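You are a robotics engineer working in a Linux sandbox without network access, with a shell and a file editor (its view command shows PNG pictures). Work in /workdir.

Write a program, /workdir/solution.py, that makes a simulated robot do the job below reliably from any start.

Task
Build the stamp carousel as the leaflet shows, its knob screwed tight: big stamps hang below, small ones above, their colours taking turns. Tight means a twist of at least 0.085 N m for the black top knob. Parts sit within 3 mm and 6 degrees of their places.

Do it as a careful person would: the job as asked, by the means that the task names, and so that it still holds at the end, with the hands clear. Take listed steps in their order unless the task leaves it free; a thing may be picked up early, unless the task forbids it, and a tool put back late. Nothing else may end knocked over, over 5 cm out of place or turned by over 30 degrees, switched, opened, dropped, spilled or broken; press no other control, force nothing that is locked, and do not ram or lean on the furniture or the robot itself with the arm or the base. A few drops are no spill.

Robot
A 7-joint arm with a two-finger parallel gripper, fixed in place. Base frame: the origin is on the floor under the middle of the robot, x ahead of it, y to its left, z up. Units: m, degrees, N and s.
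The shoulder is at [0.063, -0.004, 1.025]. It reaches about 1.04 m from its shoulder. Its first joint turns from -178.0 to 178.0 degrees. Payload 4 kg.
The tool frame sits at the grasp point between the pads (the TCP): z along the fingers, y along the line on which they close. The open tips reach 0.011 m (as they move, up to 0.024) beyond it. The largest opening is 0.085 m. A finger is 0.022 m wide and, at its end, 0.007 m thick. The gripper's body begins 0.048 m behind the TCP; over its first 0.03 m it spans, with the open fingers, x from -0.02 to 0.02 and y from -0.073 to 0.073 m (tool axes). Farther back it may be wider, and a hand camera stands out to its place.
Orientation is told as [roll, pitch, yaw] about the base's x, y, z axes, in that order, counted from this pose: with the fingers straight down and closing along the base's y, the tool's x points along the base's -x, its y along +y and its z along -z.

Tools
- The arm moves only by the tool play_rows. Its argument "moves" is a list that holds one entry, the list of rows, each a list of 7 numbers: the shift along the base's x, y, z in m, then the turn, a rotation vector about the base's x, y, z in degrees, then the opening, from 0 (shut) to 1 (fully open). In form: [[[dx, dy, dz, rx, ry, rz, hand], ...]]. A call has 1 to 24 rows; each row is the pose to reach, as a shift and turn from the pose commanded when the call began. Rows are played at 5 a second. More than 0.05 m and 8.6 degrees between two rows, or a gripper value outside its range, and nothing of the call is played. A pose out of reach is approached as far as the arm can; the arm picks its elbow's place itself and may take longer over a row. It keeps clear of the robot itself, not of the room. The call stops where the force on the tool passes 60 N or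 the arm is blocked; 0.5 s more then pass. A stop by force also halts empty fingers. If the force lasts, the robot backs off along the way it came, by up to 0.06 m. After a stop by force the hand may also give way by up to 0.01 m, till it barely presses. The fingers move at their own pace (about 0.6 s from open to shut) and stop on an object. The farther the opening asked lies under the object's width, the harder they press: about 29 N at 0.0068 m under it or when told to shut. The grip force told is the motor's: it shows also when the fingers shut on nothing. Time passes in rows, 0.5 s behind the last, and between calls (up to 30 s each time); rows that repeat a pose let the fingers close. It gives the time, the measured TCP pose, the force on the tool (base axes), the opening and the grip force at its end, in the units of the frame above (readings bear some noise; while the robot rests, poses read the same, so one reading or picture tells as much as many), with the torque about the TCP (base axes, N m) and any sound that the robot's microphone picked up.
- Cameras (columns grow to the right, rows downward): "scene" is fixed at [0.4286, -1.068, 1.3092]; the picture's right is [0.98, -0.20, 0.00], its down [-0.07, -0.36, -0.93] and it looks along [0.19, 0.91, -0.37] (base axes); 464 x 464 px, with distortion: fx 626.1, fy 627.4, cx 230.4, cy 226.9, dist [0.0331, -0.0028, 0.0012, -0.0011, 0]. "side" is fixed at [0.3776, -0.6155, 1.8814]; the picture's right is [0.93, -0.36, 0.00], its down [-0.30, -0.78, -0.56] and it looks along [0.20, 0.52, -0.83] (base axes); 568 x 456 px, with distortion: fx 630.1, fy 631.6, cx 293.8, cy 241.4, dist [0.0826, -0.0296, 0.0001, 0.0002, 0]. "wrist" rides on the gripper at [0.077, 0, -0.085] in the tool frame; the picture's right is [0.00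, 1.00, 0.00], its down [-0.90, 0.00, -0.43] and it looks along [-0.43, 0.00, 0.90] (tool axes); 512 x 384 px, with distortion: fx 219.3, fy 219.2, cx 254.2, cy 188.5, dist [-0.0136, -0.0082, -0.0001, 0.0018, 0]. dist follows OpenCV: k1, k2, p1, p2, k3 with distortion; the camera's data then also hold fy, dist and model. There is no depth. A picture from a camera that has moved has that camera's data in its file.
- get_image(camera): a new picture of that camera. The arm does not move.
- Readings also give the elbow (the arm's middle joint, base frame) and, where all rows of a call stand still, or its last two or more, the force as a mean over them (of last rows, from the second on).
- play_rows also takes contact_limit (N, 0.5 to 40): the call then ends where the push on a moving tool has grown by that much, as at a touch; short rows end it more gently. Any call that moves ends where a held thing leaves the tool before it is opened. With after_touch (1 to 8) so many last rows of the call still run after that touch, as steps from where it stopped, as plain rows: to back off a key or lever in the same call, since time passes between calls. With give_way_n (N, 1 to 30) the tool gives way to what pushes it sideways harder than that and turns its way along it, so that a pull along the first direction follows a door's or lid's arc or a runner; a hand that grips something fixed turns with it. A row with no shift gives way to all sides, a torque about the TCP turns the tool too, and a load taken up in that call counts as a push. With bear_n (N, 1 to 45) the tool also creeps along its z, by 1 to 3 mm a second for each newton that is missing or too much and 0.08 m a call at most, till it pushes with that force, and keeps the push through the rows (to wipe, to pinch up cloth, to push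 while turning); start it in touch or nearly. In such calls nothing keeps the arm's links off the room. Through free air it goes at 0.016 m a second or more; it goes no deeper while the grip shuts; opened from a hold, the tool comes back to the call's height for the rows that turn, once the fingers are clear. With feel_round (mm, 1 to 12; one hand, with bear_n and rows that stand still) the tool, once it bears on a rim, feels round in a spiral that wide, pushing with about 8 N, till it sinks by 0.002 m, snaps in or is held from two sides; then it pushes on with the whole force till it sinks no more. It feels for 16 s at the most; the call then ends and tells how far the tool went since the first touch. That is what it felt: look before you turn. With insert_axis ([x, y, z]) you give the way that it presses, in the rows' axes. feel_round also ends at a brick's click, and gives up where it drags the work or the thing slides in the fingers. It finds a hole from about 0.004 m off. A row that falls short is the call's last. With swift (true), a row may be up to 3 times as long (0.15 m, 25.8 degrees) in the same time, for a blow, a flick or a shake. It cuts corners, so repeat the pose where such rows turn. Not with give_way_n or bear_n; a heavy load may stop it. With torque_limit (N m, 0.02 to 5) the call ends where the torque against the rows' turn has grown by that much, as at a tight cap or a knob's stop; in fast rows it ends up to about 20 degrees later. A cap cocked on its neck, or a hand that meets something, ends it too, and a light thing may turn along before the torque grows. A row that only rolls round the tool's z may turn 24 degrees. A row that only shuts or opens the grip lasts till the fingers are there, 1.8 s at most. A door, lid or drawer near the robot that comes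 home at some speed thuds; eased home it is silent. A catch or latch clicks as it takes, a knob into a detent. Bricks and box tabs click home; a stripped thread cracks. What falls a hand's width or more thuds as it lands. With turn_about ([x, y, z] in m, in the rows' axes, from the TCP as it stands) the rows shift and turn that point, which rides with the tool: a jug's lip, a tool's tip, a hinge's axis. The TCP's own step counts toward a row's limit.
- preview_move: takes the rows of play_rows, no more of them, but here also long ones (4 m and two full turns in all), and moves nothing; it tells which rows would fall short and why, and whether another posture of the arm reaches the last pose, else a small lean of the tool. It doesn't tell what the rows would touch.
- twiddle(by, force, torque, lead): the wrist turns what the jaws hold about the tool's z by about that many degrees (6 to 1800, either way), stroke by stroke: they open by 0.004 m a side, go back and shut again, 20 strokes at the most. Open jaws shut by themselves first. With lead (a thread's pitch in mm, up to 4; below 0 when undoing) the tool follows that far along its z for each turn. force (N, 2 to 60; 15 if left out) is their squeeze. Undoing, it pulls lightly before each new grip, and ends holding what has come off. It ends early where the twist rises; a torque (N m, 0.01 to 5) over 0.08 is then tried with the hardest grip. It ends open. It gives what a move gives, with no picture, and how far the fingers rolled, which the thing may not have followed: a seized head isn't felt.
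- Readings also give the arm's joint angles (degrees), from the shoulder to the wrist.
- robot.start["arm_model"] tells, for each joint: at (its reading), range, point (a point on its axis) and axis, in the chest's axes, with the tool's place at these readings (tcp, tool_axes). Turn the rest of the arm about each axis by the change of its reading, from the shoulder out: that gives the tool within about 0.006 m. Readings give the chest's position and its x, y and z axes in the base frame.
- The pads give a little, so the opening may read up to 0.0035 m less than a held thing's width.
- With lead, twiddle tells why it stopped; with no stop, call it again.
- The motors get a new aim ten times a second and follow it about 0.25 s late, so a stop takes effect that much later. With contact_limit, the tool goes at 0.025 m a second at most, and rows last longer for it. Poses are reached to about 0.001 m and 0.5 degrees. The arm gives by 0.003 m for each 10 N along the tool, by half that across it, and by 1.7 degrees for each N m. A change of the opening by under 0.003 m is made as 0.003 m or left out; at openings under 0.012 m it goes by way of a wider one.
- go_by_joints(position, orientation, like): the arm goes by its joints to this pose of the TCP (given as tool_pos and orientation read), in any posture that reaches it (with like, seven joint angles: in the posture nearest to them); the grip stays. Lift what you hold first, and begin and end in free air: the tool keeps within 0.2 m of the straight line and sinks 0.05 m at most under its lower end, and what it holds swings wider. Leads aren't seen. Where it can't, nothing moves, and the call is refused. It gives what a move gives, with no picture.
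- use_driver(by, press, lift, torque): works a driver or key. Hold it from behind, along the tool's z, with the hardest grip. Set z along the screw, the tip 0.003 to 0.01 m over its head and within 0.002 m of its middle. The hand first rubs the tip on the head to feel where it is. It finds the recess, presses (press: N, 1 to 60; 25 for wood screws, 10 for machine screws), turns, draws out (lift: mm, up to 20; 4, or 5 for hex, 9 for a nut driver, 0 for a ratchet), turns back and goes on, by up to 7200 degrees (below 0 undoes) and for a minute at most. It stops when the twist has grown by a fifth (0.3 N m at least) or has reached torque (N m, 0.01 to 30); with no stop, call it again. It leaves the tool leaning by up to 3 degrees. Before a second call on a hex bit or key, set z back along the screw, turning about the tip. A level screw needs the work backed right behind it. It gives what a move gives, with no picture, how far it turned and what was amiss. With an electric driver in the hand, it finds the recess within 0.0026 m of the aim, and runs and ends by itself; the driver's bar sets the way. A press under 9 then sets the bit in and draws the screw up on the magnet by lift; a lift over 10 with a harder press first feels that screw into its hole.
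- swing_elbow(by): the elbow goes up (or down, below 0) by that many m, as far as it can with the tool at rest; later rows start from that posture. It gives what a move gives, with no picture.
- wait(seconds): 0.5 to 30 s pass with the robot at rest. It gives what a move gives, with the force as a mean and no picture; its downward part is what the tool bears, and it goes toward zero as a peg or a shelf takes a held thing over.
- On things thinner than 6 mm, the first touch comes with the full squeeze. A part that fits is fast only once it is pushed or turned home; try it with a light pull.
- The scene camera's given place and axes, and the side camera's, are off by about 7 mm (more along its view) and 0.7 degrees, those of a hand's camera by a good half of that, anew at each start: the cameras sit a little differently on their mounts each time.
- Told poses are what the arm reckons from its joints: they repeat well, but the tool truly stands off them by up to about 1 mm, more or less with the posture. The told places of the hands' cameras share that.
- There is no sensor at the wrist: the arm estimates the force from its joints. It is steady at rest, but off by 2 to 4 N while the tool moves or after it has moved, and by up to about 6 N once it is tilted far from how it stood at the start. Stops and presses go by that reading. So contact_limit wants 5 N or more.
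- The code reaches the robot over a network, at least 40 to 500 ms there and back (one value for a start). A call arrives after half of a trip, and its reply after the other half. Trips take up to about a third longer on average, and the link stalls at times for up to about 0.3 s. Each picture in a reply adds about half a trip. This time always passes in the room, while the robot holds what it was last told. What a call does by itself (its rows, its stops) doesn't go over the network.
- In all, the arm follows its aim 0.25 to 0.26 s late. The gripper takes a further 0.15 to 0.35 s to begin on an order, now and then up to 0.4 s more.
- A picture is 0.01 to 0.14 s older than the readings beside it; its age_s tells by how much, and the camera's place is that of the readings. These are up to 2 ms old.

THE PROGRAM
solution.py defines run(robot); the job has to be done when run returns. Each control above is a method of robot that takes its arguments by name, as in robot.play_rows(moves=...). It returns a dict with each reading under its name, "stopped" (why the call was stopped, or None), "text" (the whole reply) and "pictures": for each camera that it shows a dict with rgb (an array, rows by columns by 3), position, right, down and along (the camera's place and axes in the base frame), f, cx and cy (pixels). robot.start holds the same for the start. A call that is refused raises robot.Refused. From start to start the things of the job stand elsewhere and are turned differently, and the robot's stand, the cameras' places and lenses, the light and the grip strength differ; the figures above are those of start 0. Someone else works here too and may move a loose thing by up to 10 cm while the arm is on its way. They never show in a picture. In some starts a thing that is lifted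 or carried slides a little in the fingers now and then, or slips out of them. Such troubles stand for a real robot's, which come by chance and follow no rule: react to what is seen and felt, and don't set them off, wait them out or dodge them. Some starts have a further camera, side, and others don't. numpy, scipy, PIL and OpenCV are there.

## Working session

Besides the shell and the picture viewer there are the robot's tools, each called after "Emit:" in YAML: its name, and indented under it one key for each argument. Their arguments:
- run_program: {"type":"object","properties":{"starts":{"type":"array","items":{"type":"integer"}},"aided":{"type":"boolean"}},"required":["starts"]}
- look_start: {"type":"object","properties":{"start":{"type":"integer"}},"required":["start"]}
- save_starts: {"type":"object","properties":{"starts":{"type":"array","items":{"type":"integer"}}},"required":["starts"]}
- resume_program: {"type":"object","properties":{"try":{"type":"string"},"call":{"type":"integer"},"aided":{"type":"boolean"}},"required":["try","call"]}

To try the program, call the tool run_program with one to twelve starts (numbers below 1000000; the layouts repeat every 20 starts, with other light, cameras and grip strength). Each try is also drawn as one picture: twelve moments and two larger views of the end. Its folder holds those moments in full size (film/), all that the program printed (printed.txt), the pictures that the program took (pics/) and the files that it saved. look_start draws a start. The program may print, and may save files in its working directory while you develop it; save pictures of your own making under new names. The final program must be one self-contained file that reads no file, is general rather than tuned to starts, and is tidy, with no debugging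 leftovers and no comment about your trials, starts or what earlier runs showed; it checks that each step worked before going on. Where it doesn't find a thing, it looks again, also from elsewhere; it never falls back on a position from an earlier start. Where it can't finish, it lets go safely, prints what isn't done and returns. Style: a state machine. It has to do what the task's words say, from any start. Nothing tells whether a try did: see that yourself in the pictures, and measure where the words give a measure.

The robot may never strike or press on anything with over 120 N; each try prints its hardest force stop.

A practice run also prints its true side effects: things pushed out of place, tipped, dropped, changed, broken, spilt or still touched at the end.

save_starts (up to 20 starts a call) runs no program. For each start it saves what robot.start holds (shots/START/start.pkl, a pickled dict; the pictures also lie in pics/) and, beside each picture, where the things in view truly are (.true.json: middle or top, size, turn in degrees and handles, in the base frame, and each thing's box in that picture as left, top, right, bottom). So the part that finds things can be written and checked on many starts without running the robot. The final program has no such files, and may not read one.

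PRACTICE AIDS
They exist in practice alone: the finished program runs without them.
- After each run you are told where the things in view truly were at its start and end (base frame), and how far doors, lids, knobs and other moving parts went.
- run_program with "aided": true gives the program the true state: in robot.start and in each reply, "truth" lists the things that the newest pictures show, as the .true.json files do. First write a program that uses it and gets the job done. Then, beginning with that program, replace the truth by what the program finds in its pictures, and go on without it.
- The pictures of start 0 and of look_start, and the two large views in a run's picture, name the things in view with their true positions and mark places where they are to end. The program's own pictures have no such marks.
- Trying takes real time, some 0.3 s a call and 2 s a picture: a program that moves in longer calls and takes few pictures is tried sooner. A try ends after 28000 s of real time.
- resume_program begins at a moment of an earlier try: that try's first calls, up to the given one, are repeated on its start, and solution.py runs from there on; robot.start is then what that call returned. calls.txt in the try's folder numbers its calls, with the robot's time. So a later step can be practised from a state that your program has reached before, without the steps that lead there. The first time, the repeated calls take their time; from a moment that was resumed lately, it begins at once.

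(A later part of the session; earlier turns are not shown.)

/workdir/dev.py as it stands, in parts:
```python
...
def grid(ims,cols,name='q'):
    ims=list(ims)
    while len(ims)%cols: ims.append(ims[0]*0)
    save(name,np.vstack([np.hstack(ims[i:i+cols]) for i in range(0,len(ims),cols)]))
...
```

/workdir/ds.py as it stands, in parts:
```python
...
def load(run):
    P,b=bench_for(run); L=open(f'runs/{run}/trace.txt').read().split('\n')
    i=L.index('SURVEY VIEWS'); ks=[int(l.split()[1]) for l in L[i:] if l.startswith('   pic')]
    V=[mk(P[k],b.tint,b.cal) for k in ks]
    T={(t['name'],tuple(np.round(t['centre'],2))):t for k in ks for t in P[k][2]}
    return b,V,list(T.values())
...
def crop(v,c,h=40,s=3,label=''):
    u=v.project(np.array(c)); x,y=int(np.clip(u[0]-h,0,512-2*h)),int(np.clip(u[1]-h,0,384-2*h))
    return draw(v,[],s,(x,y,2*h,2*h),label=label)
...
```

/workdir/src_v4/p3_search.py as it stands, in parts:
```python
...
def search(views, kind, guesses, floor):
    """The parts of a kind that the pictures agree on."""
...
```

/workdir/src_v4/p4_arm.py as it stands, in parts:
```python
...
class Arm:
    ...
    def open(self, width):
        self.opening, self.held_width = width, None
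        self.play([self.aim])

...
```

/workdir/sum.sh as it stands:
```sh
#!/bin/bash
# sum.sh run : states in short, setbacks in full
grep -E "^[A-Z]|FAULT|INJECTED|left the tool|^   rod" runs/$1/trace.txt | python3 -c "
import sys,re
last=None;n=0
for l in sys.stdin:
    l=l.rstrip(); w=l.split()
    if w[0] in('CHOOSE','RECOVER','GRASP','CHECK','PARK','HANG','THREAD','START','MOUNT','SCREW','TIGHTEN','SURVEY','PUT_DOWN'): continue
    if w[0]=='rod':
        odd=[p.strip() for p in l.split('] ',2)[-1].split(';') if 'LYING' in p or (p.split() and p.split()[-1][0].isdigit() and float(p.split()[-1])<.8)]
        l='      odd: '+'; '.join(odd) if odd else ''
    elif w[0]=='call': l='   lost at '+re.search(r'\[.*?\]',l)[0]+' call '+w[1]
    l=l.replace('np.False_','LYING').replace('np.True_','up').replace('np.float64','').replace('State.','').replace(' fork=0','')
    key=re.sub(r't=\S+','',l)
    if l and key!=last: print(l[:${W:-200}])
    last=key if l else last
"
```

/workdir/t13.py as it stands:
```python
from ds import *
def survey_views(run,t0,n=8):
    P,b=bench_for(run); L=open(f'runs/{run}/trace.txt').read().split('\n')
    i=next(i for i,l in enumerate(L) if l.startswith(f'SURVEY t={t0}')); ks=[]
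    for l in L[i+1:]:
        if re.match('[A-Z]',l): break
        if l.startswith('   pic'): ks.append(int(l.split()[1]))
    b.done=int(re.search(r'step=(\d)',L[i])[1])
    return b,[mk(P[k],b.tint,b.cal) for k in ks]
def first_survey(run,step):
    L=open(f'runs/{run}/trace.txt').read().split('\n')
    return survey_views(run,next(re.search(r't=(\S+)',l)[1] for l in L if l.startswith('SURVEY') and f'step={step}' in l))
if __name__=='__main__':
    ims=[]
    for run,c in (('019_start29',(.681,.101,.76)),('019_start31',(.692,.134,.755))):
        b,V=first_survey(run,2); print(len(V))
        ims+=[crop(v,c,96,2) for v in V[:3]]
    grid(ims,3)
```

Emit:
run_program:
  starts: [1,2,3,4,5,6,7,9]
  aided: true

```text
start 1: the program ran to its end; ended at 1034 s after 466 calls; force stops 0; side effects: stamp washer1 on the floor; picture: runs/025_start1/film.png
truly, at the start (base frame, m): carousel foot middle [0.716, 0.049, 0.841], turned -88.0 degrees; steel sleeve middle [0.564, 0.106, 0.772], turned -88.0 degrees; white washer middle [0.617, 0.108, 0.754], turned -88.0 degrees; big stamp wheel middle [0.727, 0.224, 0.756], turned -88.0 degrees; big red stamp middle [0.615, 0.174, 0.773], turned -88.0 degrees; big blue stamp middle [0.557, 0.172, 0.773], turned -88.0 degrees; big red stamp middle [0.613, 0.236, 0.773], turned -88.0 degrees; big blue stamp middle [0.555, 0.234, 0.773], turned -88.0 degrees; big red stamp middle [0.553, 0.296, 0.773], turned -88.0 degrees; big blue stamp middle [0.611, 0.298, 0.773], turned -88.0 degrees; steel sleeve middle [0.567, -0.018, 0.772], turned -88.0 degrees; white washer middle [0.62, -0.016, 0.754], turned -88.0 degrees; small stamp wheel middle [0.745, -0.115, 0.756], turned -88.0 degrees; small green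 stamp middle [0.622, -0.082, 0.768], turned -88.0 degrees; small yellow stamp middle [0.564, -0.084, 0.768], turned -88.0 degrees; small green stamp middle [0.624, -0.144, 0.768], turned -88.0 degrees
truly, at the end (base frame, m): carousel foot middle [0.716, 0.049, 0.841], turned -88.0 degrees; steel sleeve middle [0.539, 0.058, 0.751], turned -177.0 degrees; white washer middle [0.716, 0.049, 0.817], turned -163.0 degrees; big stamp wheel middle [0.689, 0.121, 0.763], turned -93.0 degrees; big red stamp middle [0.615, 0.174, 0.773], turned -88.0 degrees; big blue stamp middle [0.557, 0.172, 0.773], turned -88.0 degrees; big red stamp middle [0.613, 0.236, 0.773], turned -88.0 degrees; big blue stamp middle [0.555, 0.234, 0.773], turned -88.0 degrees; big red stamp middle [0.553, 0.296, 0.773], turned -88.0 degrees; big blue stamp middle [0.611, 0.298, 0.773], turned -88.0 degrees; steel sleeve middle [0.716, 0.049, 0.788], turned -58.0 degrees; white washer middle [0.183, -0.562, 0.001], turned -39.0 degrees; small stamp wheel middle [0.745, -0.115, 0.756], turned -88.0 degrees; small green stamp middle [0.622, -0.082, 0.768], turned -88.0 degrees; small yellow stamp middle [0.564, -0.084, 0.768], turned -88.0 degrees; small green stamp middle [0.624, -0.144, 0.768], turned -88.0 degrees
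Setback in THREAD: the part slipped out of the fingers
Setback in GRASP: the fingers did not get hold of the sleeve
Setback in THREAD: the part slipped out of the fingers
Setback in THREAD: the part slipped out of the fingers
Setback in CHOOSE: no big wheel is to be seen within reach
Setback in CHOOSE: no big wheel is to be seen within reach
Setback in CHOOSE: no big wheel is to be seen within reach
Setback in CHOOSE: no big wheel is to be seen within reach
Setback in CHOOSE: no big wheel is to be seen within reach
Setback in CHOOSE: no big wheel is to be seen within reach
Setback in CHOOSE: no big wheel is to be seen within reach
Setback in CHOOSE: no big wheel is to be seen within reach
Setback in CHOOSE: no big wheel is to be seen within reach
Setback in CHOOSE: no big wheel is to be seen within reach
Setback in CHOOSE: no big wheel is to be seen within reach
Setback in CHOOSE: no big wheel is to be seen within reach
Setback in CHOOSE: no big wheel is to be seen within reach
Setback in CHOOSE: no big wheel is to be seen within reach
Not done: the big wheel, the big stamps, the upper sleeve, the upper washer, the small wheel, the small stamps, the knob

start 2: the program ran to its end; ended at 1470 s after 772 calls; force stops 1, the hardest at 60 N; side effects: none; picture: runs/025_start2/film.png
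truly, at the start (base frame, m): carousel foot middle [0.714, 0.036, 0.841], turned -89.0 degrees; steel sleeve middle [0.564, 0.096, 0.772], turned -89.0 degrees; white washer middle [0.617, 0.097, 0.754], turned -89.0 degrees; big stamp wheel middle [0.729, 0.211, 0.756], turned -89.0 degrees; big red stamp middle [0.616, 0.163, 0.773], turned -89.0 degrees; big blue stamp middle [0.558, 0.162, 0.773], turned -89.0 degrees; big red stamp middle [0.615, 0.225, 0.773], turned -89.0 degrees; big blue stamp middle [0.557, 0.224, 0.773], turned -89.0 degrees; big red stamp middle [0.556, 0.286, 0.773], turned -89.0 degrees; big blue stamp middle [0.614, 0.287, 0.773], turned -89.0 degrees; steel sleeve middle [0.565, -0.028, 0.772], turned -89.0 degrees; white washer middle [0.618, -0.027, 0.754], turned -89.0 degrees; small stamp wheel middle [0.741, -0.128, 0.756], turned -89.0 degrees; small green stamp middle [0.619, -0.093, 0.768], turned -89.0 degrees; small yellow stamp middle [0.561, -0.094, 0.768], turned -89.0 degrees; small green stamp middle [0.62, -0.155, 0.768], turned -89.0 degrees
truly, at the end (base frame, m): carousel foot middle [0.715, 0.036, 0.841], turned -89.0 degrees; steel sleeve middle [0.715, 0.036, 0.871], turned 166.0 degrees; white washer middle [0.716, 0.036, 0.817], turned -25.0 degrees; big stamp wheel middle [0.715, 0.036, 0.831], turned -90.0 degrees; big red stamp middle [0.666, 0.064, 0.81], turned -151.0 degrees; big blue stamp middle [0.666, 0.007, 0.81], turned 61.0 degrees; big red stamp middle [0.765, 0.064, 0.81], turned 89.0 degrees; big blue stamp middle [0.716, 0.093, 0.81], turned 149.0 degrees; big red stamp middle [0.716, -0.022, 0.81], turned 100.0 degrees; big blue stamp middle [0.765, 0.007, 0.81], turned 30.0 degrees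; steel sleeve middle [0.715, 0.037, 0.788], turned -57.0 degrees; white washer middle [0.68, 0.034, 0.824], turned -166.0 degrees; small stamp wheel middle [0.741, -0.128, 0.756], turned -89.0 degrees; small green stamp middle [0.619, -0.093, 0.768], turned -89.0 degrees; small yellow stamp middle [0.561, -0.094, 0.768], turned -89.0 degrees; small green stamp middle [0.62, -0.155, 0.768], turned -89.0 degrees
Setback in THREAD: the part slipped out of the fingers
Setback in THREAD: the part slipped out of the fingers
Setback in THREAD: the part slipped out of the fingers
Setback in HANG: the part slipped out of the fingers
Setback in HANG: the part slipped out of the fingers
Setback in CHOOSE: no big red stamp is to be seen within reach
Setback in GRASP: the arm stopped short
Setback in THREAD: the part slipped out of the fingers
Setback in CHOOSE: no washer is to be seen within reach
Setback in CHOOSE: no washer is to be seen within reach
Setback in CHOOSE: no washer is to be seen within reach
Setback in CHOOSE: no washer is to be seen within reach
Setback in CHOOSE: no washer is to be seen within reach
Setback in CHOOSE: no washer is to be seen within reach
Setback in CHOOSE: no washer is to be seen within reach
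Setback in CHOOSE: no washer is to be seen within reach
Setback in CHOOSE: no washer is to be seen within reach
Setback in CHOOSE: no washer is to be seen within reach
Setback in CHOOSE: no washer is to be seen within reach
Setback in CHOOSE: no washer is to be seen within reach
Setback in CHOOSE: no washer is to be seen within reach
Setback in CHOOSE: no washer is to be seen within reach
Not done: the upper washer, the small wheel, the small stamps, the knob

start 3: the program ran to its end; ended at 911 s after 521 calls; force stops 0; side effects: none; picture: runs/025_start3/film.png
truly, at the start (base frame, m): carousel foot middle [0.723, 0.013, 0.841], turned -88.0 degrees; steel sleeve middle [0.571, 0.069, 0.772], turned -88.0 degrees; white washer middle [0.624, 0.072, 0.754], turned -88.0 degrees; big stamp wheel middle [0.733, 0.189, 0.756], turned -88.0 degrees; big red stamp middle [0.621, 0.137, 0.773], turned -88.0 degrees; big blue stamp middle [0.563, 0.135, 0.773], turned -88.0 degrees; big red stamp middle [0.619, 0.199, 0.773], turned -88.0 degrees; big blue stamp middle [0.561, 0.197, 0.773], turned -88.0 degrees; big red stamp middle [0.558, 0.259, 0.773], turned -88.0 degrees; big blue stamp middle [0.616, 0.261, 0.773], turned -88.0 degrees; steel sleeve middle [0.576, -0.054, 0.772], turned -88.0 degrees; white washer middle [0.629, -0.052, 0.754], turned -88.0 degrees; small stamp wheel middle [0.754, -0.151, 0.756], turned -88.0 degrees; small green stamp middle [0.631, -0.118, 0.768], turned -88.0 degrees; small yellow stamp middle [0.573, -0.121, 0.768], turned -88.0 degrees; small green stamp middle [0.634, -0.18, 0.768], turned -88.0 degrees
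truly, at the end (base frame, m): carousel foot middle [0.723, 0.013, 0.841], turned -88.0 degrees; steel sleeve middle [0.724, 0.014, 0.788], turned -119.0 degrees; white washer middle [0.723, 0.013, 0.818], turned -2.0 degrees; big stamp wheel middle [0.723, 0.013, 0.831], turned 151.0 degrees; big red stamp middle [0.772, 0.044, 0.81], turned 90.0 degrees; big blue stamp middle [0.658, 0.134, 0.756], turned -38.0 degrees; big red stamp middle [0.667, 0.018, 0.762], turned -15.0 degrees; big blue stamp middle [0.773, -0.013, 0.808], turned 30.0 degrees; big red stamp middle [0.725, -0.044, 0.809], turned -30.0 degrees; big blue stamp middle [0.673, -0.017, 0.81], turned -89.0 degrees; steel sleeve middle [0.581, -0.052, 0.776], turned -80.0 degrees; white washer middle [0.629, -0.052, 0.754], turned -88.0 degrees; small stamp wheel middle [0.754, -0.151, 0.756], turned -88.0 degrees; small green stamp middle [0.631, -0.118, 0.768], turned -88.0 degrees; small yellow stamp middle [0.573, -0.121, 0.768], turned -88.0 degrees; small green stamp middle [0.634, -0.18, 0.768], turned -88.0 degrees
Setback in THREAD: the part slipped out of the fingers
Setback in THREAD: the part slipped out of the fingers
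Setback in HANG: the part slipped out of the fingers
Setback in HANG: the part slipped out of the fingers
Setback in CHOOSE: no big red stamp is to be seen within reach
Setback in CHOOSE: no big red stamp is to be seen within reach
Setback in CHOOSE: no big red stamp is to be seen within reach
Setback in CHOOSE: no big red stamp is to be seen within reach
Setback in CHOOSE: no big red stamp is to be seen within reach
Setback in CHOOSE: no big red stamp is to be seen within reach
Setback in CHOOSE: no big red stamp is to be seen within reach
Setback in CHOOSE: no big red stamp is to be seen within reach
Setback in CHOOSE: no big red stamp is to be seen within reach
Setback in CHOOSE: no big red stamp is to be seen within reach
Setback in CHOOSE: no big red stamp is to be seen within reach
Setback in CHOOSE: no big red stamp is to be seen within reach
Setback in CHOOSE: no big red stamp is to be seen within reach
Setback in CHOOSE: no big red stamp is to be seen within reach
Setback in CHOOSE: no big red stamp is to be seen within reach
Not done: the big stamps, the upper sleeve, the upper washer, the small wheel, the small stamps, the knob

start 4: the program ran to its end; ended at 1509 s after 782 calls; force stops 0; side effects: none; picture: runs/025_start4/film.png
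truly, at the start (base frame, m): carousel foot middle [0.719, 0.064, 0.841], turned -90.0 degrees; steel sleeve middle [0.569, 0.125, 0.772], turned -90.0 degrees; white washer middle [0.622, 0.125, 0.754], turned -90.0 degrees; big stamp wheel middle [0.735, 0.239, 0.756], turned -90.0 degrees; big red stamp middle [0.621, 0.191, 0.773], turned -90.0 degrees; big blue stamp middle [0.563, 0.191, 0.773], turned -90.0 degrees; big red stamp middle [0.621, 0.253, 0.773], turned -90.0 degrees; big blue stamp middle [0.563, 0.253, 0.773], turned -90.0 degrees; big red stamp middle [0.563, 0.315, 0.773], turned -90.0 degrees; big blue stamp middle [0.621, 0.315, 0.773], turned -90.0 degrees; steel sleeve middle [0.569, 0.001, 0.772], turned -90.0 degrees; white washer middle [0.622, 0.001, 0.754], turned -90.0 degrees; small stamp wheel middle [0.745, -0.101, 0.756], turned -90.0 degrees; small green stamp middle [0.623, -0.065, 0.768], turned -90.0 degrees; small yellow stamp middle [0.565, -0.065, 0.768], turned -90.0 degrees; small green stamp middle [0.623, -0.127, 0.768], turned -90.0 degrees
truly, at the end (base frame, m): carousel foot middle [0.721, 0.065, 0.841], turned -88.0 degrees; steel sleeve middle [0.721, 0.065, 0.871], turned 135.0 degrees; white washer middle [0.722, 0.065, 0.817], turned 55.0 degrees; big stamp wheel middle [0.721, 0.065, 0.831], turned -89.0 degrees; big red stamp middle [0.67, 0.094, 0.81], turned -149.0 degrees; big blue stamp middle [0.72, 0.122, 0.81], turned 150.0 degrees; big red stamp middle [0.724, 0.007, 0.81], turned -87.0 degrees; big blue stamp middle [0.771, 0.038, 0.81], turned 31.0 degrees; big red stamp middle [0.771, 0.095, 0.81], turned 91.0 degrees; big blue stamp middle [0.672, 0.034, 0.81], turned -87.0 degrees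; steel sleeve middle [0.722, 0.065, 0.788], turned -57.0 degrees; white washer middle [0.721, 0.065, 0.9], turned -105.0 degrees; small stamp wheel middle [0.721, 0.065, 0.914], turned -91.0 degrees; small green stamp middle [0.687, 0.085, 0.896], turned -149.0 degrees; small yellow stamp middle [0.687, 0.045, 0.896], turned 122.0 degrees; small green stamp middle [0.756, 0.085, 0.896], turned 90.0 degrees
Setback in THREAD: the part slipped out of the fingers
Setback in GRASP: the arm stopped short
Setback in RECOVER: the arm stopped short
Setback in GRASP: the arm stopped short
Setback in THREAD: the part slipped out of the fingers
Setback in HANG: the part slipped out of the fingers
Setback in HANG: the part slipped out of the fingers
Setback in GRASP: the sleeve is not where it was
Setback in GRASP: the sleeve is not where it was
Setback in GRASP: the sleeve is not where it was
Setback in GRASP: the sleeve is not where it was
Setback in HANG: the part slipped out of the fingers
Setback in GRASP: the fingers did not get hold of the small yellow stamp
Setback in HANG: the part slipped out of the fingers
Setback in GRASP: a joint has come to its end
Setback in MOUNT: the part slipped out of the fingers
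The carousel is built, and its knob is tight.

start 5: the program ran to its end; ended at 1165 s after 569 calls; force stops 0; side effects: none; picture: runs/025_start5/film.png
truly, at the start (base frame, m): carousel foot middle [0.72, 0.052, 0.841], turned -91.0 degrees; steel sleeve middle [0.571, 0.116, 0.772], turned -91.0 degrees; white washer middle [0.624, 0.116, 0.754], turned -91.0 degrees; big stamp wheel middle [0.739, 0.227, 0.756], turned -91.0 degrees; big red stamp middle [0.625, 0.182, 0.773], turned -91.0 degrees; big blue stamp middle [0.567, 0.183, 0.773], turned -91.0 degrees; big red stamp middle [0.625, 0.244, 0.773], turned -91.0 degrees; big blue stamp middle [0.567, 0.245, 0.773], turned -91.0 degrees; big red stamp middle [0.568, 0.307, 0.773], turned -91.0 degrees; big blue stamp middle [0.626, 0.306, 0.773], turned -91.0 degrees; steel sleeve middle [0.569, -0.007, 0.772], turned -91.0 degrees; white washer middle [0.622, -0.008, 0.754], turned -91.0 degrees; small stamp wheel middle [0.742, -0.113, 0.756], turned -91.0 degrees; small green stamp middle [0.621, -0.074, 0.768], turned -91.0 degrees; small yellow stamp middle [0.563, -0.073, 0.768], turned -91.0 degrees; small green stamp middle [0.62, -0.136, 0.768], turned -91.0 degrees
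truly, at the end (base frame, m): carousel foot middle [0.72, 0.052, 0.841], turned -91.0 degrees; steel sleeve middle [0.721, 0.052, 0.788], turned -123.0 degrees; white washer middle [0.72, 0.052, 0.817], turned -5.0 degrees; big stamp wheel middle [0.72, 0.052, 0.831], turned -90.0 degrees; big red stamp middle [0.669, 0.081, 0.81], turned -149.0 degrees; big blue stamp middle [0.72, 0.11, 0.81], turned 151.0 degrees; big red stamp middle [0.721, -0.006, 0.81], turned 179.0 degrees; big blue stamp middle [0.77, 0.024, 0.81], turned 32.0 degrees; big red stamp middle [0.769, 0.081, 0.81], turned 91.0 degrees; big blue stamp middle [0.67, 0.022, 0.81], turned -88.0 degrees; steel sleeve middle [0.72, 0.052, 0.871], turned -88.0 degrees; white washer middle [0.72, 0.051, 0.9], turned -127.0 degrees; small stamp wheel middle [0.72, 0.052, 0.914], turned -92.0 degrees; small green stamp middle [0.686, 0.073, 0.896], turned -149.0 degrees; small yellow stamp middle [0.721, 0.091, 0.896], turned 149.0 degrees; small green stamp middle [0.719, 0.011, 0.896], turned -180.0 degrees
Setback in THREAD: the part slipped out of the fingers
Setback in GRASP: a joint has come to its end
Setback in HANG: the part slipped out of the fingers
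Setback in HANG: the part slipped out of the fingers
Setback in HANG: the part slipped out of the fingers
Setback in GRASP: the fingers did not get hold of the small green stamp
The carousel is built, and its knob is tight.

start 6: the program ran to its end; ended at 887 s after 479 calls; force stops 0; side effects: none; picture: runs/025_start6/film.png
truly, at the start (base frame, m): carousel foot middle [0.717, 0.032, 0.841], turned -88.0 degrees; steel sleeve middle [0.565, 0.09, 0.772], turned -88.0 degrees; white washer middle [0.618, 0.091, 0.754], turned -88.0 degrees; big stamp wheel middle [0.729, 0.208, 0.756], turned -88.0 degrees; big red stamp middle [0.616, 0.157, 0.773], turned -88.0 degrees; big blue stamp middle [0.558, 0.155, 0.773], turned -88.0 degrees; big red stamp middle [0.614, 0.219, 0.773], turned -88.0 degrees; big blue stamp middle [0.556, 0.217, 0.773], turned -88.0 degrees; big red stamp middle [0.554, 0.279, 0.773], turned -88.0 degrees; big blue stamp middle [0.612, 0.281, 0.773], turned -88.0 degrees; steel sleeve middle [0.569, -0.034, 0.772], turned -88.0 degrees; white washer middle [0.622, -0.033, 0.754], turned -88.0 degrees; small stamp wheel middle [0.747, -0.132, 0.756], turned -88.0 degrees; small green stamp middle [0.624, -0.099, 0.768], turned -88.0 degrees; small yellow stamp middle [0.566, -0.101, 0.768], turned -88.0 degrees; small green stamp middle [0.626, -0.161, 0.768], turned -88.0 degrees
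truly, at the end (base frame, m): carousel foot middle [0.717, 0.032, 0.841], turned -88.0 degrees; steel sleeve middle [0.717, 0.032, 0.788], turned -119.0 degrees; white washer middle [0.717, 0.032, 0.818], turned -36.0 degrees; big stamp wheel middle [0.717, 0.032, 0.831], turned 150.0 degrees; big red stamp middle [0.766, 0.062, 0.81], turned 90.0 degrees; big blue stamp middle [0.766, 0.004, 0.808], turned 29.0 degrees; big red stamp middle [0.717, -0.025, 0.809], turned -30.0 degrees; big blue stamp middle [0.667, 0.003, 0.81], turned -89.0 degrees; big red stamp middle [0.651, 0.059, 0.762], turned -130.0 degrees; big blue stamp middle [0.612, 0.281, 0.773], turned -88.0 degrees; steel sleeve middle [0.556, 0.157, 0.751], turned -90.0 degrees; white washer middle [0.674, -0.064, 0.745], turned -17.0 degrees; small stamp wheel middle [0.747, -0.132, 0.756], turned -88.0 degrees; small green stamp middle [0.624, -0.099, 0.768], turned -88.0 degrees; small yellow stamp middle [0.566, -0.101, 0.768], turned -88.0 degrees; small green stamp middle [0.626, -0.161, 0.768], turned -88.0 degrees
Setback in THREAD: the part slipped out of the fingers
Setback in GRASP: a joint has come to its end
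Setback in HANG: the part slipped out of the fingers
Setback in CHOOSE: no big red stamp is to be seen within reach
Setback in CHOOSE: no big red stamp is to be seen within reach
Setback in CHOOSE: no big red stamp is to be seen within reach
Setback in CHOOSE: no big red stamp is to be seen within reach
Setback in CHOOSE: no big red stamp is to be seen within reach
Setback in CHOOSE: no big red stamp is to be seen within reach
Setback in CHOOSE: no big red stamp is to be seen within reach
Setback in CHOOSE: no big red stamp is to be seen within reach
Setback in CHOOSE: no big red stamp is to be seen within reach
Setback in CHOOSE: no big red stamp is to be seen within reach
Setback in CHOOSE: no big red stamp is to be seen within reach
Setback in CHOOSE: no big red stamp is to be seen within reach
Setback in CHOOSE: no big red stamp is to be seen within reach
Not done: the big stamps, the upper sleeve, the upper washer, the small wheel, the small stamps, the knob

start 7: the program ran to its end; ended at 1211 s after 660 calls; force stops 0; side effects: none; picture: runs/025_start7/film.png
truly, at the start (base frame, m): carousel foot middle [0.727, 0.021, 0.841], turned -89.0 degrees; steel sleeve middle [0.575, 0.079, 0.772], turned -89.0 degrees; white washer middle [0.628, 0.08, 0.754], turned -89.0 degrees; big stamp wheel middle [0.74, 0.196, 0.756], turned -89.0 degrees; big red stamp middle [0.627, 0.146, 0.773], turned -89.0 degrees; big blue stamp middle [0.569, 0.145, 0.773], turned -89.0 degrees; big red stamp middle [0.625, 0.208, 0.773], turned -89.0 degrees; big blue stamp middle [0.567, 0.207, 0.773], turned -89.0 degrees; big red stamp middle [0.566, 0.269, 0.773], turned -89.0 degrees; big blue stamp middle [0.624, 0.27, 0.773], turned -89.0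 degrees; steel sleeve middle [0.579, -0.045, 0.772], turned -89.0 degrees; white washer middle [0.632, -0.043, 0.754], turned -89.0 degrees; small stamp wheel middle [0.756, -0.143, 0.756], turned -89.0 degrees; small green stamp middle [0.633, -0.109, 0.768], turned -89.0 degrees; small yellow stamp middle [0.575, -0.111, 0.768], turned -89.0 degrees; small green stamp middle [0.635, -0.171, 0.768], turned -89.0 degrees
truly, at the end (base frame, m): carousel foot middle [0.727, 0.021, 0.841], turned -89.0 degrees; steel sleeve middle [0.727, 0.021, 0.788], turned -118.0 degrees; white washer middle [0.727, 0.021, 0.817], turned 29.0 degrees; big stamp wheel middle [0.727, 0.021, 0.831], turned -90.0 degrees; big red stamp middle [0.727, -0.037, 0.81], turned -61.0 degrees; big blue stamp middle [0.727, 0.078, 0.81], turned 149.0 degrees; big red stamp middle [0.677, 0.049, 0.81], turned -151.0 degrees; big blue stamp middle [0.777, -0.008, 0.81], turned 30.0 degrees; big red stamp middle [0.777, 0.05, 0.81], turned 90.0 degrees; big blue stamp middle [0.678, -0.009, 0.81], turned -89.0 degrees; steel sleeve middle [0.726, 0.021, 0.871], turned -50.0 degrees; white washer middle [0.655, 0.018, 0.745], turned 32.0 degrees; small stamp wheel middle [0.756, -0.143, 0.756], turned -89.0 degrees; small green stamp middle [0.633, -0.109, 0.768], turned -89.0 degrees; small yellow stamp middle [0.575, -0.111, 0.768], turned -89.0 degrees; small green stamp middle [0.635, -0.171, 0.768], turned -89.0 degrees
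Setback in THREAD: the part slipped out of the fingers
Setback in THREAD: the part slipped out of the fingers
Setback in GRASP: a joint has come to its end
Setback in HANG: the part slipped out of the fingers
Setback in GRASP: the fingers did not get hold of the washer
Setback in GRASP: the fingers did not get hold of the washer
Setback in GRASP: the fingers did not get hold of the washer
Setback in CHOOSE: no washer is to be seen within reach
Setback in CHOOSE: no washer is to be seen within reach
Setback in CHOOSE: no washer is to be seen within reach
Setback in CHOOSE: no washer is to be seen within reach
Setback in CHOOSE: no washer is to be seen within reach
Setback in CHOOSE: no washer is to be seen within reach
Setback in CHOOSE: no washer is to be seen within reach
Setback in CHOOSE: no washer is to be seen within reach
Setback in CHOOSE: no washer is to be seen within reach
Setback in CHOOSE: no washer is to be seen within reach
Setback in CHOOSE: no washer is to be seen within reach
Setback in CHOOSE: no washer is to be seen within reach
Not done: the upper washer, the small wheel, the small stamps, the knob

start 9: the program ran to its end; ended at 1354 s after 697 calls; force stops 0; side effects: none; picture: runs/025_start9/film.png
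truly, at the start (base frame, m): carousel foot middle [0.725, 0.057, 0.841], turned -87.0 degrees; steel sleeve middle [0.572, 0.111, 0.772], turned -87.0 degrees; white washer middle [0.625, 0.114, 0.754], turned -87.0 degrees; big stamp wheel middle [0.732, 0.233, 0.756], turned -87.0 degrees; big red stamp middle [0.621, 0.18, 0.773], turned -87.0 degrees; big blue stamp middle [0.563, 0.177, 0.773], turned -87.0 degrees; big red stamp middle [0.618, 0.242, 0.773], turned -87.0 degrees; big blue stamp middle [0.56, 0.239, 0.773], turned -87.0 degrees; big red stamp middle [0.557, 0.301, 0.773], turned -87.0 degrees; big blue stamp middle [0.615, 0.304, 0.773], turned -87.0 degrees; steel sleeve middle [0.578, -0.013, 0.772], turned -87.0 degrees; white washer middle [0.631, -0.01, 0.754], turned -87.0 degrees; small stamp wheel middle [0.758, -0.106, 0.756], turned -87.0 degrees; small green stamp middle [0.635, -0.076, 0.768], turned -87.0 degrees; small yellow stamp middle [0.577, -0.079, 0.768], turned -87.0 degrees; small green stamp middle [0.638, -0.138, 0.768], turned -87.0 degrees
truly, at the end (base frame, m): carousel foot middle [0.723, 0.057, 0.841], turned -84.0 degrees; steel sleeve middle [0.724, 0.057, 0.788], turned -149.0 degrees; white washer middle [0.723, 0.057, 0.9], turned 31.0 degrees; big stamp wheel middle [0.723, 0.057, 0.831], turned -83.0 degrees; big red stamp middle [0.67, 0.08, 0.81], turned -146.0 degrees; big blue stamp middle [0.717, 0.114, 0.81], turned 147.0 degrees; big red stamp middle [0.769, 0.091, 0.81], turned 83.0 degrees; big blue stamp middle [0.776, 0.035, 0.81], turned 36.0 degrees; big red stamp middle [0.731, -0.001, 0.81], turned -23.0 degrees; big blue stamp middle [0.677, 0.021, 0.81], turned -85.0 degrees;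 steel sleeve middle [0.723, 0.057, 0.871], turned -83.0 degrees; white washer middle [0.724, 0.057, 0.817], turned -179.0 degrees; small stamp wheel middle [0.723, 0.057, 0.914], turned -85.0 degrees; small green stamp middle [0.686, 0.074, 0.896], turned -147.0 degrees; small yellow stamp middle [0.719, 0.097, 0.896], turned 153.0 degrees; small green stamp middle [0.756, 0.08, 0.896], turned 93.0 degrees
Setback in THREAD: the part slipped out of the fingers
Setback in THREAD: the part slipped out of the fingers
Setback in GRASP: a joint has come to its end
Setback in HANG: the part slipped out of the fingers
Setback in HANG: the part slipped out of the fingers
Setback in GRASP: a joint has come to its end
Setback in GRASP: the fingers did not get hold of the washer
Setback in GRASP: the fingers did not get hold of the washer
Setback in GRASP: the fingers did not get hold of the washer
Setback in GRASP: the fingers did not get hold of the washer
Setback in GRASP: the fingers did not get hold of the washer
Setback in GRASP: the arm stopped short
Setback in GRASP: the fingers did not get hold of the washer
Setback in HANG: the part slipped out of the fingers
Setback in MOUNT: the part slipped out of the fingers
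The carousel is built, and its knob is tight.
```

```bash
cd /workdir
for i in 1 2 3 6 7; do echo == $i; W=150 ./sum.sh 025_start$i | grep -v "^   lost" | awk '{k=$0; gsub(/t=[0-9.]+/,"",k); gsub(/[0-9]/,"",k); if (c[k]++<2 || $1=="FAULT" || $1=="TAKE") print}' | sed 's/the part slipped out of the fingers/slip/; s/is to be seen within reach//' | grep -v "slip "; done
```

```text
== 1
   FAULT 4 sleeve
      odd: sleeve [567, -18, 744] 0.76; sleeve [914, 113, 735] 0.72
AFTER t=113.4 step=0 the fingers did not get hold of the sleeve GRASP
      odd: sleeve [567, -18, 744] 0.74; sleeve LYING -114 [550, 83, 754] 0.66
   FAULT 5 washer
      odd: sleeve [930, 110, 744] 0.79
   FAULT 11 big wheel
      odd: sleeve [935, 279, 735] 0.75
AFTER t=366.5 step=2 no big wheel  CHOOSE
AFTER t=415.8 step=2 no big wheel  CHOOSE
      odd: sleeve LYING -114 [550, 82, 757] 0.64
      odd: sleeve LYING -115 [550, 82, 757] 0.64
      odd: sleeve LYING -116 [550, 82, 757] 0.66; washer [1096, 346, 744] 0.58
GIVE_UP t=1017.2 step=2
== 2
   FAULT 8 sleeve
      odd: sleeve LYING 170 [675, -21, 754] 0.89
TAKE sleeve [676, -20, 754] dir 171 SHIFT h 28 w 56 hd 81 tilt 45
   FAULT 4 washer
      odd: washer [608, -16, 753] 0.65; sleeve LYING 147 [581, -11, 753] 0.84
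TAKE washer [656, 87, 744] up PLACE h 2 w 21 hd 135 tilt 0
   FAULT 7 big wheel
      odd: sleeve LYING 147 [581, -11, 753] 0.93; washer [608, -16, 753] 0.75
   FAULT 5 big blue stamp
      odd: big blue LYING -95 [616, 63, 766] 0.90; sleeve LYING 147 [581, -10, 752] 0.94
   FAULT 9 big red stamp
      odd: big blue LYING -98 [621, 56, 764] 0.84; sleeve LYING 147 [581, -11, 753] 0.86; washer [608, -16, 753] 0.66
TAKE big blue stamp [621, 55, 764] dir -98 SHIFT h 29 w 58 hd -8 tilt 30
AFTER t=591.8 step=3 fork=2 no big red stamp  CHOOSE
      odd: big red LYING -82 [636, 84, 758] 0.71; big blue LYING -90 [558, 191, 762] 0.89; sleeve LYING 147 [581, -11, 754] 0.85; washer [608, -16, 75
TAKE big red stamp [637, 82, 758] dir -83 SHIFT h 29 w 58 hd -8 tilt 30 side
AFTER t=653.3 step=3 fork=2 the arm stopped short GRASP
      odd: big red LYING -90 [643, 66, 763] 0.87; big blue LYING -91 [559, 191, 762] 0.89; sleeve LYING 147 [581, -11, 753] 0.83; washer [608, -16, 75
TAKE big red stamp [644, 66, 763] dir -92 SHIFT h 29 w 58 hd -2 tilt 60 side
TAKE big red stamp [554, 310, 758] dir -89 TURN_UP h 50 w 20 hd 90 tilt 45
TAKE big blue stamp [558, 191, 762] dir -90 TURN_UP h 50 w 20 hd 89 tilt 45
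TAKE sleeve [582, -9, 753] dir 149 TURN_UP h 46 w 13 hd -30 tilt 55
   FAULT 10 washer
AFTER t=972.6 step=5 fork=1 no washer  CHOOSE
GIVE_UP t=1464.4 step=5 fork=1
== 3
   FAULT 0 sleeve
   FAULT 7 big wheel
      odd: sleeve [588, -50, 745] 0.69
   FAULT 6 big blue stamp
      odd: big blue LYING -68 [621, 42, 759] 0.87
TAKE big blue stamp [621, 42, 759] dir -68 SHIFT h 29 w 58 hd 6 tilt 15
   FAULT 11 big red stamp
      odd: big blue LYING -135 [678, 155, 759] 0.90; sleeve [588, -50, 745] 0.67
AFTER t=399.1 step=3 fork=2 no big red stamp  CHOOSE
      odd: big blue LYING -135 [678, 155, 759] 0.89; sleeve [587, -50, 745] 0.65
AFTER t=428.1 step=3 fork=2 no big red stamp  CHOOSE
GIVE_UP t=898.8 step=3 fork=2
== 6
   FAULT 5 sleeve
      odd: sleeve [917, 217, 735] 0.79
TAKE washer [621, -33, 753] up SHIFT h 2 w 21 hd -75 tilt 0
AFTER t=160.2 step=1 a joint has come to its end GRASP
UNWIND t=160.2 step=1
   FAULT 10 big red stamp
      odd: sleeve LYING -171 [657, -4, 751] 0.73
AFTER t=400.2 step=3 fork=2 no big red stamp  CHOOSE
      odd: sleeve LYING -172 [657, -4, 751] 0.74
TAKE sleeve [657, -5, 751] dir -171 SHIFT h 46 w 13 hd -21 tilt 15
AFTER t=467.3 step=3 fork=2 no big red stamp  CHOOSE
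      odd: sleeve [912, 216, 744] 0.62
      odd: sleeve LYING 179 [584, 156, 751] 0.77
      odd: sleeve LYING -179 [584, 157, 751] 0.70
      odd: sleeve LYING 179 [584, 156, 751] 0.64
      odd: sleeve LYING -179 [584, 156, 751] 0.77
GIVE_UP t=874.4 step=3 fork=2
== 7
   FAULT 1 sleeve
   FAULT 6 washer
      odd: sleeve [881, 241, 744] 0.70
AFTER t=183.2 step=1 a joint has come to its end GRASP
UNWIND t=183.2 step=1
      odd: sleeve [720, 546, 744] 0.67
   FAULT 5 big red stamp
      odd: big red LYING -72 [603, 48, 761] 0.73; sleeve LYING -114 [570, -57, 751] 0.56; knob [594, 17, 744] 0.69
TAKE big red stamp [603, 47, 761] dir -71 SHIFT h 29 w 58 hd 18 tilt 0
TAKE big red stamp [566, 175, 758] dir -90 TURN_UP h 50 w 20 hd 89 tilt 45
TAKE sleeve [570, -59, 751] dir -114 SHIFT h 6 w 14 hd 65 tilt 0
TAKE sleeve [595, 146, 751] dir -178 TURN_UP h 46 w 13 hd 1 tilt 45
TAKE washer [635, -18, 744] up SHIFT h 2 w 21 hd 30 tilt 15
AFTER t=709.5 step=5 fork=1 the fingers did not get hold of the washer GRASP
TAKE washer [630, -13, 744] up SHIFT h 2 w 21 hd 30 tilt 15
AFTER t=742.3 step=5 fork=1 the fingers did not get hold of the washer GRASP
TAKE washer [641, 17, 744] up SHIFT h 2 w 21 hd 0 tilt 30 side
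AFTER t=808.3 step=5 fork=1 no washer  CHOOSE
GIVE_UP t=1205.0 step=5 fork=1
```

```bash
cd /workdir; cat > t16.py <<'E'
from t13 import *
def last_survey(run,k=-1):
    L=open(f'runs/{run}/trace.txt').read().split('\n')
    return survey_views(run,[re.search(r't=(\S+)',l)[1] for l in L if l.startswith('SURVEY')][k])
if __name__=='__main__':
    ims=[]
    for run,c in (('025_start3',(.667,.018,.762)),('025_start6',(.651,.059,.762)),('025_start1',(.689,.121,.763))):
        b,V=last_survey(run); print(len(V))
        ims+=[crop(v,c,128,2) for v in (V[0],V[1],V[2],V[-3])]
    grid(ims,4)
E
python t16.py; grep -h "lost at\|FAULT" <(for i in 3 6; do ./sum.sh 025_start$i; done)
```

```text
8
8
9
   FAULT 0 sleeve
   lost at [0.5662, -0.0581, 0.9344] call 25
   FAULT 7 big wheel
   lost at [0.7257, 0.1884, 0.9886] call 82
   FAULT 6 big blue stamp
   lost at [0.6239, 0.0654, 0.8841] call 141
   FAULT 11 big red stamp
   lost at [0.6381, 0.0587, 0.8939] call 195
   FAULT 5 sleeve
   lost at [0.6004, 0.0174, 1.0083] call 26
   FAULT 10 big red stamp
   lost at [0.617, 0.0857, 0.882] call 217
```

View /workdir/v/q.png

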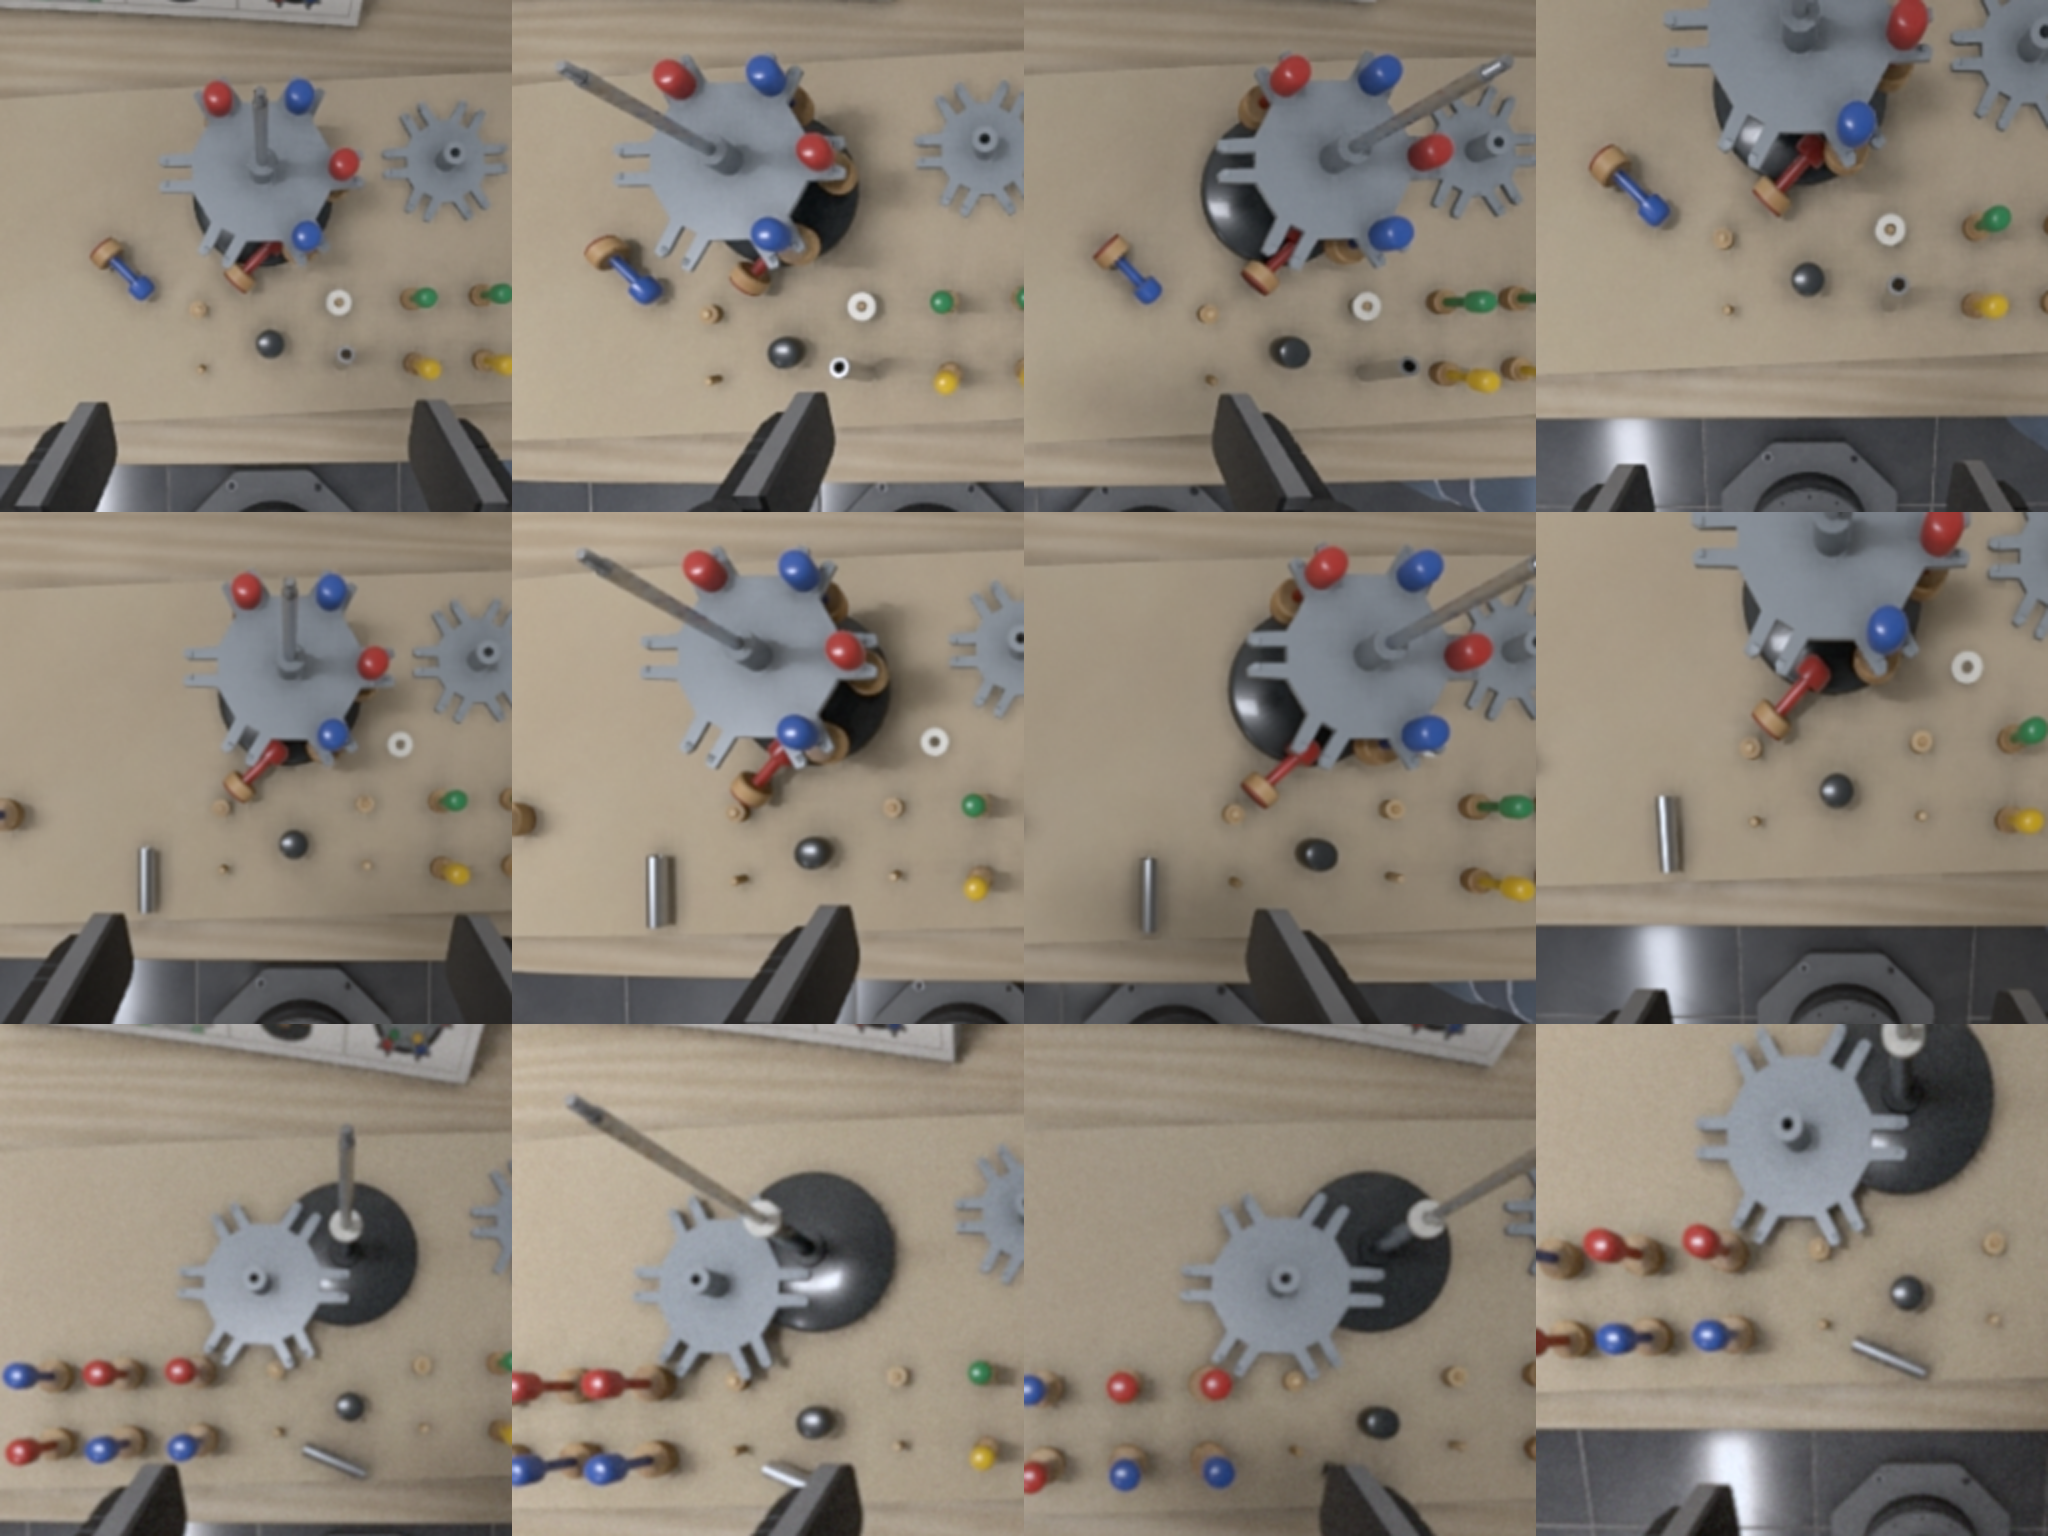

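```bash
cd /workdir
cat > t17.py <<'E'
import pickle,re,sys,numpy as np
def takes(run,word):
    C=pickle.load(open(f'runs/{run}/calls.pkl','rb')); L=open(f'runs/{run}/trace.txt').read().split('\n')
    for i,l in enumerate(L):
        if l.startswith('TAKE '+word):
            k=int([x for x in L[:i] if x.startswith('   pic')][-1].split()[-1]); tr=[t for t in C[k][2].get('truth',[]) if word.split()[-1] in t['name']]
            p=np.array(eval(re.search(r'\[.*?\]',l)[0]))/1000; t=min(tr,key=lambda t:np.hypot(*(np.array(t['centre'][:2])-p[:2]))) if tr else None
            print(l[5:],'| true',t and np.round(t['centre'],4))
            out=[]
            for n,kw,x in C[k+1:k+9]:
                if not isinstance(x,dict) or 'tool_pos' not in x: break
                if 'contact_limit' in kw or x['finger_force']>5 or x.get('stopped'): out.append('%s z%.4f w%.4f Fz%.0f %s'%('feel' if 'contact_limit' in kw else 'grip' if x['finger_force']>5 else 'mv',x['tool_pos'][2],x['grip_width'],x['force'][2],(x.get('stopped') or '')[:14]))
            print('     ',' | '.join(out[:3]))
if __name__=='__main__':
    for i in sys.argv[3:]: takes(f'{sys.argv[1]}_start{i}',sys.argv[2])
E
python t17.py 025 washer 2 7 9 4 5; n=$(grep -n "^AFTER.*stopped short" runs/025_start2/trace.txt | cut -d: -f1); sed -n "$((n-4)),$((n))p" runs/025_start2/trace.txt | cut -c1-200
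```

```text
washer [656, 87, 744] up PLACE h 2 w 21 hd 135 tilt 0  | true [0.656 0.087 0.745]
      feel z0.7683 w0.0363 Fz1  | grip z0.7686 w0.0207 Fz1  | grip z0.7892 w0.0207 Fz-0 
washer [635, -18, 744] up SHIFT h 2 w 21 hd 30 tilt 15  | true [ 0.635 -0.019  0.745]
      feel z0.7710 w0.0364 Fz-0  | grip z0.7720 w0.0000 Fz2 
washer [630, -13, 744] up SHIFT h 2 w 21 hd 30 tilt 15  | true [ 0.63  -0.013  0.745]
      feel z0.7706 w0.0364 Fz0  | grip z0.7724 w0.0000 Fz2 
washer [641, 17, 744] up SHIFT h 2 w 21 hd 0 tilt 30 side | true [0.642 0.016 0.745]
      feel z0.7698 w0.0368 Fz0  | grip z0.7708 w0.0000 Fz2 
washer [629, 29, 744] up PLACE h 2 w 21 hd -165 tilt 0  | true [0.629 0.029 0.745]
      feel z0.7688 w0.0367 Fz0  | grip z0.7706 w0.0000 Fz4 
washer [630, 24, 744] up PLACE h 2 w 21 hd -165 tilt 0  | true [0.63  0.024 0.745]
      feel z0.7702 w0.0367 Fz4  | grip z0.7707 w0.0000 Fz6 
washer [630, 23, 744] up SHIFT h 2 w 21 hd 30 tilt 15  | true [0.631 0.023 0.745]
      feel z0.7703 w0.0364 Fz2  | grip z0.7707 w0.0207 Fz2  | grip z0.7906 w0.0207 Fz-0 
washer [557, 217, 744] up PLACE h 2 w 21 hd 0 tilt 0  | true [0.557 0.217 0.745]
      feel z0.7688 w0.0364 Fz0  | grip z0.7709 w0.0000 Fz4 
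washer [558, 217, 744] up PLACE h 2 w 21 hd 0 tilt 0  | true [0.558 0.217 0.745]
      feel z0.7688 w0.0364 Fz1  | grip z0.7708 w0.0000 Fz3 
washer [557, 203, 744] up PLACE h 2 w 21 hd 0 tilt 0  | true [0.558 0.203 0.745]
      feel z0.7686 w0.0364 Fz-0  | grip z0.7707 w0.0000 Fz4 
washer [558, 189, 744] up PLACE h 2 w 21 hd 0 tilt 0  | true [0.558 0.189 0.745]
      feel z0.7682 w0.0364 Fz1  | grip z0.7710 w0.0000 Fz1 stopped in row
washer [558, 185, 744] up PLACE h 2 w 21 hd 0 tilt 0  | true [0.559 0.185 0.745]
      feel z0.7682 w0.0364 Fz1  | grip z0.7708 w0.0000 Fz5 
washer [559, 166, 744] up PLACE h 2 w 21 hd 0 tilt 0  | true [0.559 0.167 0.745]
      feel z0.7681 w0.0367 Fz1  | grip z0.7680 w0.0207 Fz1  | grip z0.7888 w0.0207 Fz0 
TAKE big red stamp [637, 82, 758] dir -83 SHIFT h 29 w 58 hd -8 tilt 30 side
   call 319 play_rows {'contact_limit': 7} [0.6324, 0.0544, 0.7731] F [-2.3, 0.1, 0.9] w 0.0729  {}
     settle [0.6326, 0.0549, 0.773, -8.096, 30.0] err [-0.3 -0.3  0.2] F [-2.4, 0.2, 0.8]
   call 321 play_rows {} [0.632, 0.0602, 0.7828] F [-4.2, 0.2, 5.7] w 0.0145 stopped in row 2: the force on the tool passed its limit at  {}
AFTER t=653.3 step=3 fork=2 the arm stopped short State.GRASP
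```

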